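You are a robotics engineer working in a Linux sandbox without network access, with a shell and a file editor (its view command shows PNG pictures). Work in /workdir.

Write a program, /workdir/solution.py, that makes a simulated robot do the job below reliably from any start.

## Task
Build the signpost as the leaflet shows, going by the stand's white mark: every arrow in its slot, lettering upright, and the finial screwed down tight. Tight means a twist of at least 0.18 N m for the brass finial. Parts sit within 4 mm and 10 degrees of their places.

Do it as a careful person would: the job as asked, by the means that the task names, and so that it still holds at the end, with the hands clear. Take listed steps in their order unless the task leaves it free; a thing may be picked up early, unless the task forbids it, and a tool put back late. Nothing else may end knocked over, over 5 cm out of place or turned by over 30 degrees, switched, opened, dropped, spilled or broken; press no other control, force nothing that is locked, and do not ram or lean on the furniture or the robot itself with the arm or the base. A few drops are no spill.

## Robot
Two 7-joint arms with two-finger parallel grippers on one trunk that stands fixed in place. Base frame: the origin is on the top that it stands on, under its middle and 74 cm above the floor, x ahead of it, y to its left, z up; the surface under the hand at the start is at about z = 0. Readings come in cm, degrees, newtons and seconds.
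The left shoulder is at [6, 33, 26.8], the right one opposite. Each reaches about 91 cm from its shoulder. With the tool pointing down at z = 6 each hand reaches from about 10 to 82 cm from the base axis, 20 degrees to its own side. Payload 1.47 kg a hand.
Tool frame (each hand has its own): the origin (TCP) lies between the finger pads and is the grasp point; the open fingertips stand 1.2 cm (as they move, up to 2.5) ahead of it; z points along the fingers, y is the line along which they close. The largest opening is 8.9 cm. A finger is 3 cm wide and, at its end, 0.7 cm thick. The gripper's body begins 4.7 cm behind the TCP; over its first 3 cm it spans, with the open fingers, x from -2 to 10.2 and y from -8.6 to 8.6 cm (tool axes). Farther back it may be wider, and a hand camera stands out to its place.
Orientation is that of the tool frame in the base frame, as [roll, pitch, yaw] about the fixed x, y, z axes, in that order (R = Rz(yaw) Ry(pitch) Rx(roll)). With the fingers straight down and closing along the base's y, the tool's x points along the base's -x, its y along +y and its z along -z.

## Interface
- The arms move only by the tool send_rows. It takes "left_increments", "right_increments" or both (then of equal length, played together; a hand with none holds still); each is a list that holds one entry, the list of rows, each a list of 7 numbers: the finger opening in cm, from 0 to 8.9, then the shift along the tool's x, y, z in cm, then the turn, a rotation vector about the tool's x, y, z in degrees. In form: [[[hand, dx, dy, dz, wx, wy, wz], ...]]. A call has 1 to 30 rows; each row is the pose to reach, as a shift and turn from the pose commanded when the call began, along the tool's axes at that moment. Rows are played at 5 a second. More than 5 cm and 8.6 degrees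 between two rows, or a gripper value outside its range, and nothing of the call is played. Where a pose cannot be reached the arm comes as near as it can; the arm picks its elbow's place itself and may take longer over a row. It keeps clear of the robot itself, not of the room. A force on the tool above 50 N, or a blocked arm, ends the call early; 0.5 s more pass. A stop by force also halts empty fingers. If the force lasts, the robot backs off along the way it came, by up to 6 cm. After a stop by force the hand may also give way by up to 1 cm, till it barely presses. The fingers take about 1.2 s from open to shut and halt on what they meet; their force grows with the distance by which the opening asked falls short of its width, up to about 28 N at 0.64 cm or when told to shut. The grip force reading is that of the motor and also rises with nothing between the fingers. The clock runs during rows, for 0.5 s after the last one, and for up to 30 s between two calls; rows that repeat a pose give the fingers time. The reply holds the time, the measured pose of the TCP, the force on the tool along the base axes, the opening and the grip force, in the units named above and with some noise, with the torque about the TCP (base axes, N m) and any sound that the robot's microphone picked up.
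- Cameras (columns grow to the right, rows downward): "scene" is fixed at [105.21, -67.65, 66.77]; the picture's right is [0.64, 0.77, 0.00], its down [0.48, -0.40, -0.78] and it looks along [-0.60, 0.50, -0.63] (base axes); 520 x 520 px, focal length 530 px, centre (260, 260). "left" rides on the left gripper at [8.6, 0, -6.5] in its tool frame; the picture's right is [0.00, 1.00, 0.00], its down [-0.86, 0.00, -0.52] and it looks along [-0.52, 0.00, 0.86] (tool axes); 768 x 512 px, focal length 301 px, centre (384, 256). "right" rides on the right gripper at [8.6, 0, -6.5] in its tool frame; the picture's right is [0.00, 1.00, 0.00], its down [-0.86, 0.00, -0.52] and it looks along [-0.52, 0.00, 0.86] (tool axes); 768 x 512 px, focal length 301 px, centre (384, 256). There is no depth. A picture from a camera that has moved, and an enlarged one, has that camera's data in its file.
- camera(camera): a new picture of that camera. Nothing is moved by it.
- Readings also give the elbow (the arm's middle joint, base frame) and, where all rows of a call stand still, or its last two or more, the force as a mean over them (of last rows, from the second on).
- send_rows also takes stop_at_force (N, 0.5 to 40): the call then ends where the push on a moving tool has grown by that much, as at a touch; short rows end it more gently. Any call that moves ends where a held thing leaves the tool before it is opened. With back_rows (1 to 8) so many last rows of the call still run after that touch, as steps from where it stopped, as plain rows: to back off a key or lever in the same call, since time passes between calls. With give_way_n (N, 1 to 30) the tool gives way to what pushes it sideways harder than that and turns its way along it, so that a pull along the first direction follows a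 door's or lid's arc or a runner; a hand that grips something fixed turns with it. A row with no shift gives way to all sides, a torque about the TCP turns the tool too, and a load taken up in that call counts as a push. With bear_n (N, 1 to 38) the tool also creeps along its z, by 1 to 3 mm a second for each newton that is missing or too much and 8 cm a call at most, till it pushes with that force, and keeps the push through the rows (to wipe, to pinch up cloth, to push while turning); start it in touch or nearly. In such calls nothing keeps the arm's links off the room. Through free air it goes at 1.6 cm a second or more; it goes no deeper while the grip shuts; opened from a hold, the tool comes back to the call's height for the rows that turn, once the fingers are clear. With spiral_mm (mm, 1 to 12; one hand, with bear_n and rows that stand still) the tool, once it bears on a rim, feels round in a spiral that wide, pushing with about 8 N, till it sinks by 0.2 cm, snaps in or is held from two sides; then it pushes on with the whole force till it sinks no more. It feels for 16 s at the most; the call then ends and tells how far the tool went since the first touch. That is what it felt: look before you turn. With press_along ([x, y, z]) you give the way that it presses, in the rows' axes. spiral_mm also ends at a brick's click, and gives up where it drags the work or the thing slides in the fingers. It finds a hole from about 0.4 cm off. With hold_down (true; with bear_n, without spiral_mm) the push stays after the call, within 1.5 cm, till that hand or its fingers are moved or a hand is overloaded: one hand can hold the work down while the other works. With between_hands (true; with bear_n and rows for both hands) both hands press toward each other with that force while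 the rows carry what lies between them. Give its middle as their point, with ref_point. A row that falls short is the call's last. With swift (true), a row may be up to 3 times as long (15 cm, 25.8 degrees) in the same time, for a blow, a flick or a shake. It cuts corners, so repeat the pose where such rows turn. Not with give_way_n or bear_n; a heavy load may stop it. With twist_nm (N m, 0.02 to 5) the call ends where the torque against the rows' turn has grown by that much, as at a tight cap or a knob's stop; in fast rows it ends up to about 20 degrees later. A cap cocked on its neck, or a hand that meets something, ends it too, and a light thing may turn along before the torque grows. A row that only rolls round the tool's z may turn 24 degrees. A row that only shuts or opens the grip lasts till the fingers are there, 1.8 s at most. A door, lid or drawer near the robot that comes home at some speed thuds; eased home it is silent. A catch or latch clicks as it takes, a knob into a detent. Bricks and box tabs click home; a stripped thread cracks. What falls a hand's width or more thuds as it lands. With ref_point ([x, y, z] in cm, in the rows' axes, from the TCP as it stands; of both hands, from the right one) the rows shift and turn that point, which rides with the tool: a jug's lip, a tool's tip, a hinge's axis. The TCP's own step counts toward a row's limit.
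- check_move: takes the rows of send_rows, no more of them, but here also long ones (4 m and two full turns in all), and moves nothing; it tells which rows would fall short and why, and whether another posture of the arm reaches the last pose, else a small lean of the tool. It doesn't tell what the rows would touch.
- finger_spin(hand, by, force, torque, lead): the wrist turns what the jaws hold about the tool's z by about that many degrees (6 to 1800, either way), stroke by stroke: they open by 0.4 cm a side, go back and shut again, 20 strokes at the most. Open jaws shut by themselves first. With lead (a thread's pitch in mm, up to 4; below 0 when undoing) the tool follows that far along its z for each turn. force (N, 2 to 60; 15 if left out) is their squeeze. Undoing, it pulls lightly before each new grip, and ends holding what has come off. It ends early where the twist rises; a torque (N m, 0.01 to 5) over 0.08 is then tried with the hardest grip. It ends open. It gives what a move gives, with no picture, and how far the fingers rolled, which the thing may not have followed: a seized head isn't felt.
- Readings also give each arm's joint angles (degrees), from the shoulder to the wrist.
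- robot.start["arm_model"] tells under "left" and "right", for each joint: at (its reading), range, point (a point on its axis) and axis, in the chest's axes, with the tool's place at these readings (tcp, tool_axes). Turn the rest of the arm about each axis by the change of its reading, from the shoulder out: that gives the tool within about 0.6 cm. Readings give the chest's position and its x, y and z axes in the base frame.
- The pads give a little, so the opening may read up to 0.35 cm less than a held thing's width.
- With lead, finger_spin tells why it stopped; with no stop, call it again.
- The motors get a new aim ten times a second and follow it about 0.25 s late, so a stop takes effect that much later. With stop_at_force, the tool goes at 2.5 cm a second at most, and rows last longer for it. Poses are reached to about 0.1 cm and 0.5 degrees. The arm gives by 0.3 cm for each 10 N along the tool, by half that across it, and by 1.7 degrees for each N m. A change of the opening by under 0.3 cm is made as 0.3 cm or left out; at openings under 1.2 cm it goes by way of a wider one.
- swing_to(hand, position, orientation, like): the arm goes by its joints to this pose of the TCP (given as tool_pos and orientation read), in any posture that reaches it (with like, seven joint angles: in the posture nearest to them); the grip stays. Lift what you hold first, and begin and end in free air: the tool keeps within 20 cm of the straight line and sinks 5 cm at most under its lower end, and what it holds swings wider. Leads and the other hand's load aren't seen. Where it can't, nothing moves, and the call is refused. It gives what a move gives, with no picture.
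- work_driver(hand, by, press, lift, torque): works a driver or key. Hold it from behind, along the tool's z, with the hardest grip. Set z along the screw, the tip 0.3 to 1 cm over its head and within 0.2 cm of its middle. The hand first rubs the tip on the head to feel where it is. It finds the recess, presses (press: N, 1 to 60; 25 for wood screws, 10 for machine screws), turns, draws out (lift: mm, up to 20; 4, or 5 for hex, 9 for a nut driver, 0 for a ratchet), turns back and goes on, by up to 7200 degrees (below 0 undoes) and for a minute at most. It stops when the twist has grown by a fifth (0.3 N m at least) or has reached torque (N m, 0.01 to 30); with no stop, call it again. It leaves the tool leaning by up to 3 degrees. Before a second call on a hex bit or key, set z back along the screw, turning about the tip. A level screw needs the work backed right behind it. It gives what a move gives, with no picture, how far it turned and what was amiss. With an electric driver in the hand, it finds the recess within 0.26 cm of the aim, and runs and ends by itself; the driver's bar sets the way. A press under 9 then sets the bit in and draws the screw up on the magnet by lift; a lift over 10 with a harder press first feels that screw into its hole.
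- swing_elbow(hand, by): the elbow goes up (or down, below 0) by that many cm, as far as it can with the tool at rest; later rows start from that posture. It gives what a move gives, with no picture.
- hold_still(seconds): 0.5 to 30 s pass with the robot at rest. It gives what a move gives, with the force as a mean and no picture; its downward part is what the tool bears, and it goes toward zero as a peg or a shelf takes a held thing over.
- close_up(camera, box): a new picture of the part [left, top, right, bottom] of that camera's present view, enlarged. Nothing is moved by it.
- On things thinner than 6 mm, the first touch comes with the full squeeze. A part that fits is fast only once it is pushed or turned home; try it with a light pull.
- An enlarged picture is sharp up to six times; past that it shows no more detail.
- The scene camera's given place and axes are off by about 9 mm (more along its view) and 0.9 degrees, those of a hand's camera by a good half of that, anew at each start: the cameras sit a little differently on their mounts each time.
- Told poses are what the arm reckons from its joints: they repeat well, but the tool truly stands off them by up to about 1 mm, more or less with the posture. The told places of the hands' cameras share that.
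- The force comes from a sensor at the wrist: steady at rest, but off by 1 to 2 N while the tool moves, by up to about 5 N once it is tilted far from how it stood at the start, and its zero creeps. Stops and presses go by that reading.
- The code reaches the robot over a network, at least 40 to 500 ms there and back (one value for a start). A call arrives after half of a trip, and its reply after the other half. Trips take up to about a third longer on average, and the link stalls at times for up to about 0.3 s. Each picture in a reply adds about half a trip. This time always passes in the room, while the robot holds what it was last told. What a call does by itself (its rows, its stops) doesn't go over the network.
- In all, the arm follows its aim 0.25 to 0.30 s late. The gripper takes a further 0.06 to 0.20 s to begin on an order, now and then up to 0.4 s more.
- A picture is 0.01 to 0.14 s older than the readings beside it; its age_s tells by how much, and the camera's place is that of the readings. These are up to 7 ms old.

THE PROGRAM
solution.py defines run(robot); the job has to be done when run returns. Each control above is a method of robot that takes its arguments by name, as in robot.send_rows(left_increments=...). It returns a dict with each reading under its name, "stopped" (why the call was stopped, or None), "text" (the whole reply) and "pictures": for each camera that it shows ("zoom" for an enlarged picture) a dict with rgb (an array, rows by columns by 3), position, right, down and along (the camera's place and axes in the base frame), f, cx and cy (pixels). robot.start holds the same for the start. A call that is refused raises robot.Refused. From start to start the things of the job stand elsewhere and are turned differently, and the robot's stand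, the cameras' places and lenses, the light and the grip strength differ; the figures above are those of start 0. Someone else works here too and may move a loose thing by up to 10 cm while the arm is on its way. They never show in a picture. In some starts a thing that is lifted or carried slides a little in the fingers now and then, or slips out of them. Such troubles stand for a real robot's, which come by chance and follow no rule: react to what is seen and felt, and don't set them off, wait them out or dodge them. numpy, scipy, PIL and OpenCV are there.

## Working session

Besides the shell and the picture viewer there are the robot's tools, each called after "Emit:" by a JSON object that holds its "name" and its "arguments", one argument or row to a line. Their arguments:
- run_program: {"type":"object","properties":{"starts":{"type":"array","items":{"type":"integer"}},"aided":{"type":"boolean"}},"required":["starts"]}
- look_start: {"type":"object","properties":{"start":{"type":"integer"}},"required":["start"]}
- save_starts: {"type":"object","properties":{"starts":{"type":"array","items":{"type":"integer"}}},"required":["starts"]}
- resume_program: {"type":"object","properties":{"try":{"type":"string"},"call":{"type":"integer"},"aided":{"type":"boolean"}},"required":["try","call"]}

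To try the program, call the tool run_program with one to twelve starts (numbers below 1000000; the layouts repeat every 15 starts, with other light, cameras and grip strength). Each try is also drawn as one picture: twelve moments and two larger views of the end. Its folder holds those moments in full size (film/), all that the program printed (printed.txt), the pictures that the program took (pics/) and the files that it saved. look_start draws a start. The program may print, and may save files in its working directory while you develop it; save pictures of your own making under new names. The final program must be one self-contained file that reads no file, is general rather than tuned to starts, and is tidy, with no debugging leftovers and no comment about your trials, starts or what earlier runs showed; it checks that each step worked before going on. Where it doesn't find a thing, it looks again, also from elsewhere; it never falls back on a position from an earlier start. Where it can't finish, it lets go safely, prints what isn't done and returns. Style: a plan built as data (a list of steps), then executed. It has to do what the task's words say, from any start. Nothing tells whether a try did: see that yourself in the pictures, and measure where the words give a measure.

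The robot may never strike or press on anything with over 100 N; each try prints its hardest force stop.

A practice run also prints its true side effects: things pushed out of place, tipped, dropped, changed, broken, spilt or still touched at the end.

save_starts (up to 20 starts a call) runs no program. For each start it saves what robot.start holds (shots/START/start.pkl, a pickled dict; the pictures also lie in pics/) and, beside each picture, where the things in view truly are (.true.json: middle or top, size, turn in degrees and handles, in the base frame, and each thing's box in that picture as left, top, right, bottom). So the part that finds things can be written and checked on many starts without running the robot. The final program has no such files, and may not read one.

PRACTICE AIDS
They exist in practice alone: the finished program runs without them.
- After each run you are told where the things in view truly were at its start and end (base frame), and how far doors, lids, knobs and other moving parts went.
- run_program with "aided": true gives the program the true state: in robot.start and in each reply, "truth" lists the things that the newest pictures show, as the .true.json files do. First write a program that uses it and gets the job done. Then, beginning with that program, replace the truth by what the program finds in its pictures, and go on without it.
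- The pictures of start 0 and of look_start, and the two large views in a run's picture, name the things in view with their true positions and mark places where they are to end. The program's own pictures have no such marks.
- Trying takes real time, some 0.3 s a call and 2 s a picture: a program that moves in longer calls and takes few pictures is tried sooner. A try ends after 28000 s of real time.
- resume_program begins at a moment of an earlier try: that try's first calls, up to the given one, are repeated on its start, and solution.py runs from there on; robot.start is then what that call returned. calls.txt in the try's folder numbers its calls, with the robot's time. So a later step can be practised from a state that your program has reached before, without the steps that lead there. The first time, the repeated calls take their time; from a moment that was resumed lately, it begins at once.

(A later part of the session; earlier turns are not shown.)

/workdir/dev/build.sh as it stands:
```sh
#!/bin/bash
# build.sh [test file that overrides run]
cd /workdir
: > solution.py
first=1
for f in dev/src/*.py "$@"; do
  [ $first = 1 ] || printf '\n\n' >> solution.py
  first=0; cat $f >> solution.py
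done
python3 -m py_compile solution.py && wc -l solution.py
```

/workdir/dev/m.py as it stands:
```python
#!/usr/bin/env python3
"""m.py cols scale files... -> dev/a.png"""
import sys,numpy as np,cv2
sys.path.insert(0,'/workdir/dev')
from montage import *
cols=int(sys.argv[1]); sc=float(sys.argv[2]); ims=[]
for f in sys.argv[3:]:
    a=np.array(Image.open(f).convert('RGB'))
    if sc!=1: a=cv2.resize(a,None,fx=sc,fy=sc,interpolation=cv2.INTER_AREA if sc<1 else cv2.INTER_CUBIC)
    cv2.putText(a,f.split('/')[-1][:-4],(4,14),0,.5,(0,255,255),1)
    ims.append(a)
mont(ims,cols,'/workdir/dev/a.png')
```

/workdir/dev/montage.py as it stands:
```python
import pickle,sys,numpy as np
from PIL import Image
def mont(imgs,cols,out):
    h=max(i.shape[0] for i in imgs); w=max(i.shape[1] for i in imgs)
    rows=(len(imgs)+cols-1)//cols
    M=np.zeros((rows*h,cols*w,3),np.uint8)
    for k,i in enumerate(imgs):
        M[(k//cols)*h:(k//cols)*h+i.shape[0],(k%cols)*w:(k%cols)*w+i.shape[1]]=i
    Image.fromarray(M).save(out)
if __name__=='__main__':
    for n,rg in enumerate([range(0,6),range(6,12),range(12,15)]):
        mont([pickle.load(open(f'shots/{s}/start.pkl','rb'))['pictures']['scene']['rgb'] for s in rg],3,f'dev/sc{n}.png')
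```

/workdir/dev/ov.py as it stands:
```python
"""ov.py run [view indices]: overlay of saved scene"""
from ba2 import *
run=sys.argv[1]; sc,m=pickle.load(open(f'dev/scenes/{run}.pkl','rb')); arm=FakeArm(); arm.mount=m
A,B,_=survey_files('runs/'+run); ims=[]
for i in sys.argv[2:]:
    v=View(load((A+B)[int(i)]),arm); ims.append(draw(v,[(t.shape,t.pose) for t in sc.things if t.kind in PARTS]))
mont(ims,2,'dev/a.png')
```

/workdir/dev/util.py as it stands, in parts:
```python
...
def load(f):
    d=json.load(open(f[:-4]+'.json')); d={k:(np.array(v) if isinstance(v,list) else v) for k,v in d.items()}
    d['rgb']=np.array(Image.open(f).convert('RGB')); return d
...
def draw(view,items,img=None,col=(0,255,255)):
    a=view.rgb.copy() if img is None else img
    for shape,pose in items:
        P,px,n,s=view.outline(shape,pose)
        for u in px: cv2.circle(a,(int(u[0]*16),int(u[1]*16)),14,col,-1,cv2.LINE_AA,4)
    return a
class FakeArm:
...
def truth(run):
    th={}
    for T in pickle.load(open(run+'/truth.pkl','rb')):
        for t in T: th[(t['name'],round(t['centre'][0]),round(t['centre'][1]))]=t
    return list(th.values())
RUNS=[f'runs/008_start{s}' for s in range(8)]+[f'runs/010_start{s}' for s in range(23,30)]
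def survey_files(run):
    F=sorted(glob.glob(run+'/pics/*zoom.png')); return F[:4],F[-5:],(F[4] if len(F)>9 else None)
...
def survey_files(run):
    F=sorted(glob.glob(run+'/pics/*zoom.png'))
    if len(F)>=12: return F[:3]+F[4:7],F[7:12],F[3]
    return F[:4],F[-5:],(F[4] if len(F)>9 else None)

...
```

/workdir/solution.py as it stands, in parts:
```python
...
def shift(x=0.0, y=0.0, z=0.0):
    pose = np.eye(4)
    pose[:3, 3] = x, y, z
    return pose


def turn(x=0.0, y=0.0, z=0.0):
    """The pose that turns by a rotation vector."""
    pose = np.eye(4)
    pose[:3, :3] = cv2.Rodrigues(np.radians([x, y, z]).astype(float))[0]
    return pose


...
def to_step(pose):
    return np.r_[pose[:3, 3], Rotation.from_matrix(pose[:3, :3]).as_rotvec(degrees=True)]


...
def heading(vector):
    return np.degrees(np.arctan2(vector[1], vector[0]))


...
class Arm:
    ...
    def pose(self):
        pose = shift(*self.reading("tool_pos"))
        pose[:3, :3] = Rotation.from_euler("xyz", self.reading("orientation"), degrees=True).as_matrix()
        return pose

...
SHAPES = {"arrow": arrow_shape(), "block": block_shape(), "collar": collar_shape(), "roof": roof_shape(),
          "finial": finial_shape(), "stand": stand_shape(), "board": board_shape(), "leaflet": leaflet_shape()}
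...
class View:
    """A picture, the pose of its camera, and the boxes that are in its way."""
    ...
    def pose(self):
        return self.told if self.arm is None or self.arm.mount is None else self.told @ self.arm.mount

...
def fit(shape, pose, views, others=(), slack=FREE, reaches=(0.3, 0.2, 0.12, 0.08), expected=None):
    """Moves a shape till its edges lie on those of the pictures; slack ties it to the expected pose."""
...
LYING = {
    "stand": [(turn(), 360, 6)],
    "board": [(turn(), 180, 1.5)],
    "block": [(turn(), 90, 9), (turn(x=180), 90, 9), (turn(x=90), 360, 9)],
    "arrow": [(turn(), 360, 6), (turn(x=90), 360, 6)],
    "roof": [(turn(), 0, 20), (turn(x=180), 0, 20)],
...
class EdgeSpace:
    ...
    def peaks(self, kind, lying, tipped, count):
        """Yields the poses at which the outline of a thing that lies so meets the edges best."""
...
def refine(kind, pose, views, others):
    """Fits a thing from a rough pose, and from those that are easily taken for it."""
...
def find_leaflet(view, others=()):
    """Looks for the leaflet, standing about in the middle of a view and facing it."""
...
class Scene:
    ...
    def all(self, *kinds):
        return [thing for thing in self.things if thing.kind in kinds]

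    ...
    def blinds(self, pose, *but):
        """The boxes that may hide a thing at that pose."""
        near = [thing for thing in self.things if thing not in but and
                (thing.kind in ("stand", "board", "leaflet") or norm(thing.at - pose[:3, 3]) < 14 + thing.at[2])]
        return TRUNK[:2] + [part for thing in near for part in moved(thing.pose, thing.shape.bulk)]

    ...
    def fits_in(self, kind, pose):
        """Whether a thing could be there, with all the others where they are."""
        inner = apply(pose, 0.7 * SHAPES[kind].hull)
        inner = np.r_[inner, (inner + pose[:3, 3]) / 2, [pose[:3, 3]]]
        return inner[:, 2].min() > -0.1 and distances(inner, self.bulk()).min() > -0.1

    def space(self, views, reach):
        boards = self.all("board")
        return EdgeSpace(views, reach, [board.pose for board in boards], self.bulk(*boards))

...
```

```bash
cd /workdir && dev/build.sh && export OMP_NUM_THREADS=1 OPENBLAS_NUM_THREADS=1 && /usr/bin/time -v python3 -m cProfile -o /tmp/prof dev/e9.py runs/014_start2 2>&1 | egrep "start2|Maximum res" ; python3 -c "
import pstats; pstats.Stats('/tmp/prof').sort_stats('cumtime').print_stats(28)" | egrep "solution|cv2|method|built" | cut -c1-130; python3 dev/ov.py 014_start2 0 1 4 5
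```

```text
1398 solution.pyTraceback (most recent call last):
  File "<string>", line 2, in <module>
    import pstats; pstats.Stats('/tmp/prof').sort_stats('cumtime').print_stats(28)
                   ~~~~~~~~~~~~^^^^^^^^^^^^^
    self.init(arg)
    ~~~~~~~~~^^^^^
    self.load_stats(arg)
    ~~~~~~~~~~~~~~~^^^^^
    with open(arg, 'rb') as f:
         ~~~~^^^^^^^^^^^
FileNotFoundError: [Errno 2] No such file or directory: '/tmp/prof'
Traceback (most recent call last):
  File "/workdir/dev/ov.py", line 3, in <module>
    run=sys.argv[1]; sc,m=pickle.load(open(f'dev/scenes/{run}.pkl','rb')); arm=FakeArm(); arm.mount=m
                                      ~~~~^^^^^^^^^^^^^^^^^^^^^^^^^^^^^^
FileNotFoundError: [Errno 2] No such file or directory: 'dev/scenes/014_start2.pkl'
```

```bash
cd /workdir && echo 'import resource; print("MB",resource.getrusage(0).ru_maxrss//1024)' >> dev/e9.py; export OMP_NUM_THREADS=1 OPENBLAS_NUM_THREADS=1 && python3 -m cProfile -o /tmp/prof dev/e9.py runs/014_start2 ; python3 -c "
import pstats; pstats.Stats('/tmp/prof').sort_stats('cumtime').print_stats(28)" | egrep "solution|cv2|method|built" | cut -c1-130; python3 dev/ov.py 014_start2 0 1 4 5
```

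```text
014_start2 43s  arrow:0.74 arrow:0.72 block:0.72 arrow:0.70 block:0.68 arrow:0.80/90deg arrow:0.67 block:0.66 collar:0.64 block:0.63/27deg | lack {'arrow': 3, 'finial': 1} rej {'arrow': 0.54, 'collar': 0.44, 'block': 0.36, 'finial': 0.45}
MB 841
    540/1    0.005    0.000   43.089   43.089 {built-in method builtins.exec}
        1    0.005    0.005   39.326   39.326 /workdir/solution.py:972(discover)
      146   18.806    0.129   19.363    0.133 /workdir/solution.py:798(peaks)
      520    0.287    0.001   15.625    0.030 /workdir/solution.py:640(fit)
      117    0.003    0.000   15.422    0.132 /workdir/solution.py:827(refine)
    14368    1.232    0.000   14.881    0.001 /workdir/solution.py:605(find_edges)
    14465    0.373    0.000   10.560    0.001 /workdir/solution.py:588(outline)
    43585    1.614    0.000    8.382    0.000 /workdir/solution.py:122(hidden)
   320265    3.134    0.000    6.750    0.000 /workdir/solution.py:115(crossing)
        6    0.915    0.153    5.921    0.987 /workdir/solution.py:767(__init__)
    14465    0.107    0.000    5.878    0.000 /workdir/solution.py:575(sees)
        5    0.000    0.000    4.590    0.918 /workdir/solution.py:968(space)
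   747724    4.465    0.000    4.465    0.000 {method 'reduce' of 'numpy.ufunc' objects}
    14655    0.183    0.000    3.748    0.000 /workdir/solution.py:439(outline)
      113    0.004    0.000    2.934    0.026 /workdir/solution.py:840(laid_flat)
   326225    0.091    0.000    1.865    0.000 {method 'max' of 'numpy.ndarray' objects}
   320881    0.090    0.000    1.806    0.000 {method 'min' of 'numpy.ndarray' objects}
       85    0.693    0.008    1.463    0.017 /workdir/solution.py:662(edge_maps)
       49    0.249    0.005    1.410    0.029 /workdir/solution.py:678(sweep)
    10512    0.054    0.000    1.183    0.000 {built-in method builtins.sum}
    42048    0.483    0.000    1.129    0.000 /workdir/solution.py:619(<genexpr>)
        1    0.002    0.002    0.914    0.914 /workdir/solution.py:856(calibrate)
       24    0.001    0.000    0.894    0.037 /workdir/solution.py:703(align)
        1    0.001    0.001    0.750    0.750 /workdir/solution.py:888(find_leaflet)
```

View /workdir/dev/a.png

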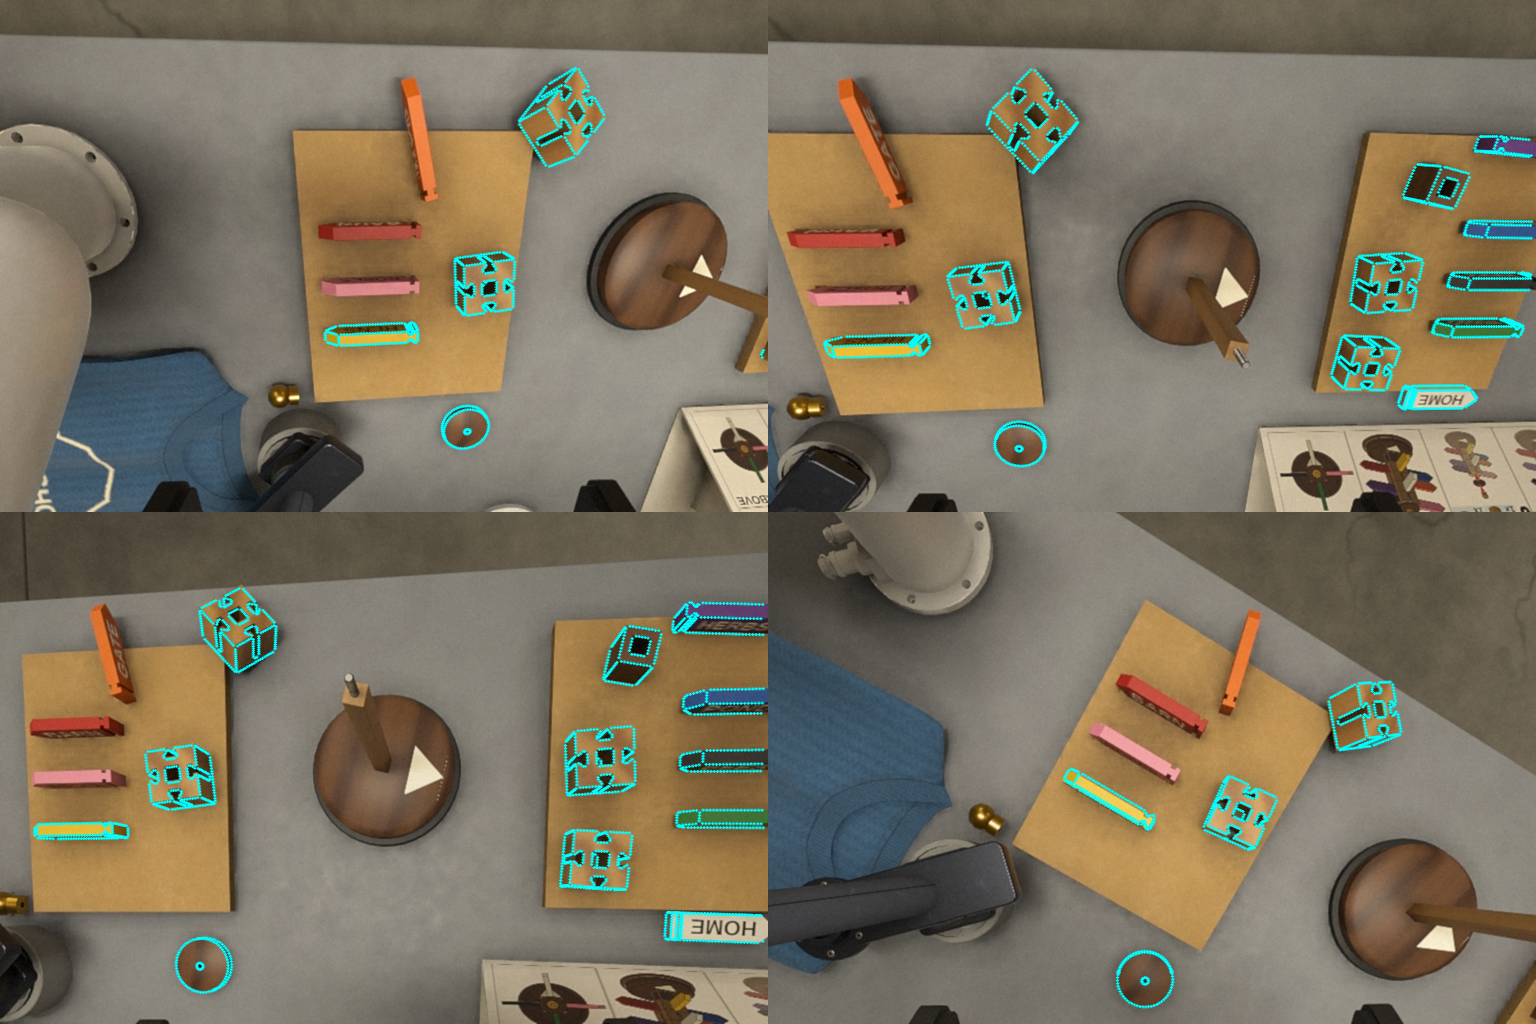

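```bash
cd /workdir && cat > /tmp/q.py <<'EOF'
import sys; sys.path.insert(0,'/workdir/dev'); sys.path.insert(0,'/workdir')
from util import *
import solution
from solution import *
np.set_printoptions(suppress=True,linewidth=200,precision=2)
run='014_start2'
A,B,_=survey_files('runs/'+run); arm=FakeArm()
sc,arm.mount=pickle.load(open(f'dev/scenes/{run}.pkl','rb'))
V=[View(load(f),arm) for f in A]
print(to_step(arm.mount))
for t in sc.all('board','leaflet','stand'): print(t.kind,t.at,heading(t.pose[:3,0]))
sp=sc.space(V,.3)
for p in sp.peaks('arrow',LYING['arrow'][0],False,5):
    f=refine('arrow',p,V,sc.blinds(p)); print(p[:3,3],heading(p[:3,0]).round(),f.pose[:3,3],round(f.score,2),sc.fits_in('arrow',f.pose))
for t in truth('runs/'+run):
    if 'arrow' in t['name'] and t['tilt']==0:
        p=shift(*t['centre'])@turn(z=t['yaw']); f=fit(SHAPES['arrow'],p,V,sc.blinds(p,*sc.all('arrow')))
        print('T',p[:3,3],f.pose[:3,3],round(f.score,2),[round(fit(SHAPES['arrow'],p,[v]).score,2) for v in V])
EOF
python3 /tmp/q.py
```

```text
[-0.16  0.29 -0.53  0.21  0.53  0.12]
stand [ 43.02 -13.82  -0.01] -58.10501027486136
leaflet [ 39.15 -73.66   0.03] 44.6690666937295
board [ 61.82 -33.17   0.02] 43.909824529257186
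board [23.28  5.03  0.08] 44.98155176475658
[ 46.43 -45.04   1.3 ] -45.0 [ 47.07 -46.06   1.1 ] 0.54 True
[20.24  8.33  3.  ] 135.0 [19.97  8.38  2.86] 0.62 True
[ 49.62 -48.58   1.3 ] 135.0 [ 49.69 -48.84   1.06] 0.52 True
[ 46.96 -44.51   1.3 ] -45.0 [ 47.07 -44.65   1.35] 0.33 True
[23.77 11.87  3.  ] 135.0 [23.67 12.05  2.88] 0.66 True
T [23.8 12.   3. ] [23.7  12.1   2.78] 0.68 [0.73, 0.79, 0.0, 0.0, 0.85, 0.9]
T [ 69.  -33.1   3. ] [ 69.14 -33.11   3.07] 0.75 [0.0, 0.81, 0.85, 0.9, 0.87, 0.0]
T [16.4  4.6  3. ] [16.5   4.69  3.2 ] 0.69 [0.85, 0.81, 0.0, 0.0, 0.9, 0.93]
T [ 61.6 -40.3   3. ] [ 61.58 -40.28   3.04] 0.75 [0.0, 0.82, 0.82, 0.88, 0.83, 0.0]
T [32.2 14.   3. ] [32.13 14.02  2.98] 0.67 [0.77, 0.81, 0.0, 0.0, 0.82, 0.85]
T [ 73.8 -27.6   3. ] [ 73.79 -27.66   3.15] 0.73 [0.0, 0.89, 0.81, 0.9, 0.85, 0.0]
T [20.1  8.3  3. ] [19.98  8.39  2.9 ] 0.6 [0.8, 0.85, 0.0, 0.0, 0.85, 0.94]
T [ 65.3 -36.7   3. ] [ 65.35 -36.71   3.04] 0.72 [0.0, 0.84, 0.75, 0.81, 0.8, 0.0]
```

```bash
cd /workdir && cat > /tmp/q.py <<'EOF'
import sys; sys.path.insert(0,'/workdir/dev'); sys.path.insert(0,'/workdir')
from util import *
import solution
from solution import *
np.set_printoptions(suppress=True,linewidth=200,precision=2)
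ims=[]
for s in (0,1,2,3,4,5,6,7):
    A,B,L=survey_files(f'runs/014_start{s}'); v=View(load(L)); f=find_leaflet(v); print(s,f.pose[:3,3],heading(f.pose[:3,0]).round(),round(f.score,2))
    ims.append(cv2.resize(draw(v,[(SHAPES['leaflet'],f.pose)]),None,fx=.6,fy=.6,interpolation=cv2.INTER_AREA))
mont(ims,3,'dev/a.png')
EOF
python3 /tmp/q.py
```

```text
0 [ 43.09 -58.98  -0.02] 34.0 0.38
1 [ 37.56 -53.64   0.39] 37.0 0.66
2 [ 42.3  -57.46   0.05] 50.0 0.23
3 [ 37.05 -57.32   0.03] 52.0 0.32
4 [ 34.68 -52.84  -0.12] 53.0 0.39
5 [ 35.67 -53.46  -0.13] 49.0 0.68
6 [ 32.2  -50.1    0.26] 55.0 0.66
7 [ 34.68 -56.61   0.14] 36.0 0.73
```

View /workdir/dev/a.png

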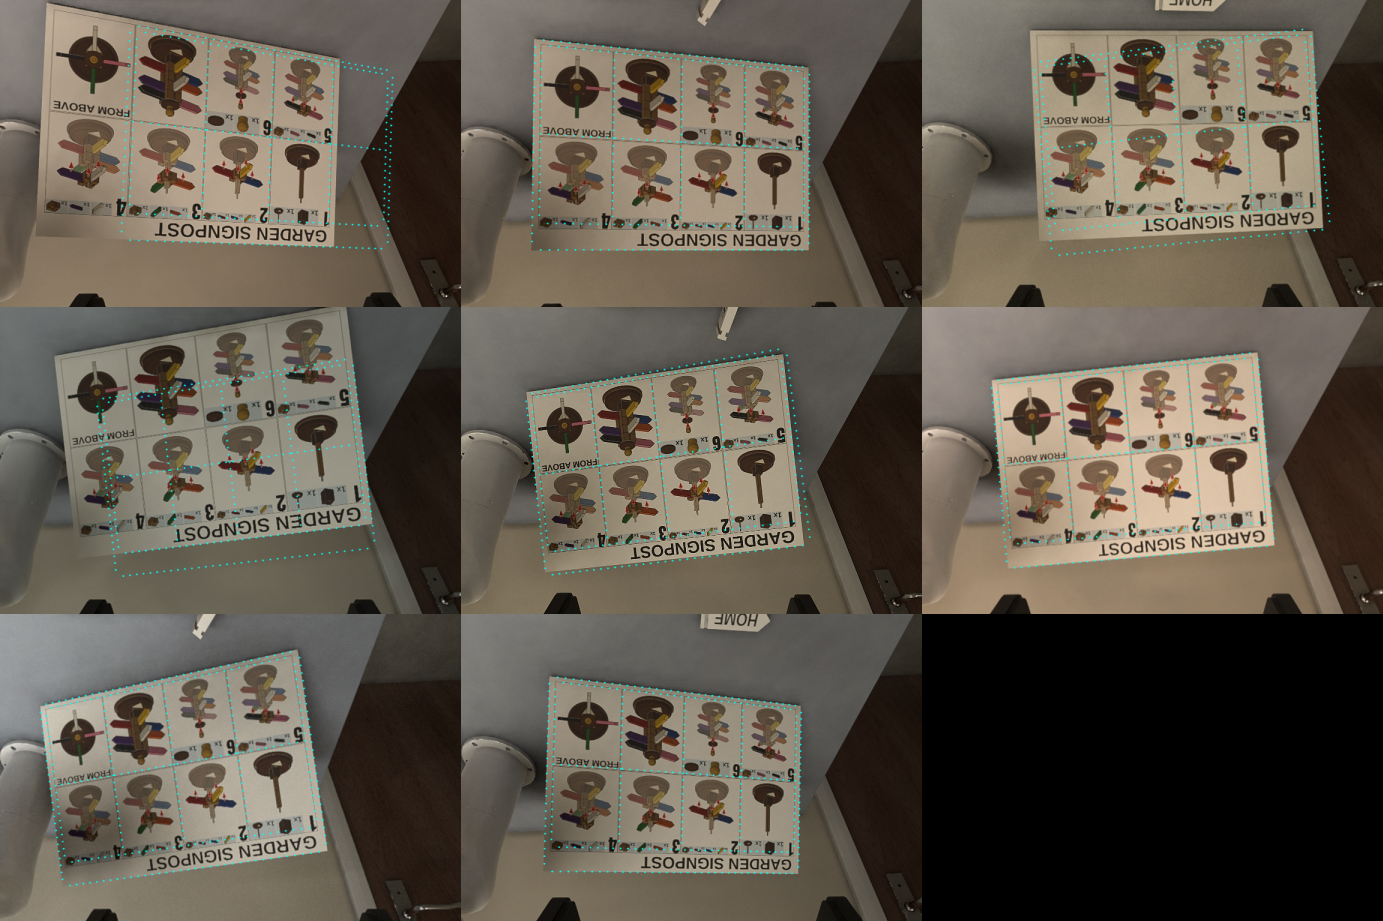

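```bash
cd /workdir && cat > /tmp/q.py <<'EOF'
import sys,json,glob; sys.path.insert(0,'/workdir/dev'); sys.path.insert(0,'/workdir')
from util import *
for run in [f'runs/014_start{s}' for s in range(8)]+RUNS[8:]:
    for t in truth(run):
        if 'leaflet' in t['name']: print(run,t)
for f in sorted(glob.glob('shots/*/pics/*.true.json')):
    d=json.load(open(f)); d=d if isinstance(d,list) else d.get('things',[])
    for t in d:
        if 'leaflet' in t['name']: print(f,t)
EOF
python3 /tmp/q.py | cut -c1-220; python3 dev/m.py 3 0.6 $(for s in 23 24 25 26 27 28 29; do ls runs/010_start$s/pics/*zoom.png | sed -n 5p; done)
```

```text
runs/014_start4 {'name': 'leaflet', 'centre': [34.9, -52.9, 13.3], 'size': [42.0, 19.3, 26.5], 'yaw': 142.0, 'tilt': 0, 'foot_top_z': [0.0, 26.5]}
runs/010_start23 {'name': 'leaflet', 'centre': [39.4, -49.6, 13.3], 'size': [42.0, 19.3, 26.5], 'yaw': 139.0, 'tilt': 0, 'foot_top_z': [0.0, 26.5]}
shots/14/pics/000_left.true.json {'name': 'leaflet', 'centre': [43.6, -55.4, 13.3], 'size': [42.0, 19.3, 26.5], 'yaw': 132.0, 'tilt': 0, 'foot_top_z': [0.0, 26.5]}
shots/14/pics/000_right.true.json {'name': 'leaflet', 'centre': [43.6, -55.4, 13.3], 'size': [42.0, 19.3, 26.5], 'yaw': 132.0, 'tilt': 0, 'foot_top_z': [0.0, 26.5], 'box': [0, 0, 417, 341]}
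shots/14/pics/000_scene.true.json {'name': 'leaflet', 'centre': [43.6, -55.4, 13.3], 'size': [42.0, 19.3, 26.5], 'yaw': 132.0, 'tilt': 0, 'foot_top_z': [0.0, 26.5], 'box': [16, 72, 235, 223]}
shots/4/pics/000_left.true.json {'name': 'leaflet', 'centre': [34.9, -52.9, 13.3], 'size': [42.0, 19.3, 26.5], 'yaw': 142.0, 'tilt': 0, 'foot_top_z': [0.0, 26.5]}
shots/4/pics/000_right.true.json {'name': 'leaflet', 'centre': [34.9, -52.9, 13.3], 'size': [42.0, 19.3, 26.5], 'yaw': 142.0, 'tilt': 0, 'foot_top_z': [0.0, 26.5], 'box': [0, 0, 374, 319]}
shots/4/pics/000_scene.true.json {'name': 'leaflet', 'centre': [34.9, -52.9, 13.3], 'size': [42.0, 19.3, 26.5], 'yaw': 142.0, 'tilt': 0, 'foot_top_z': [0.0, 26.5], 'box': [2, 36, 247, 230]}
```

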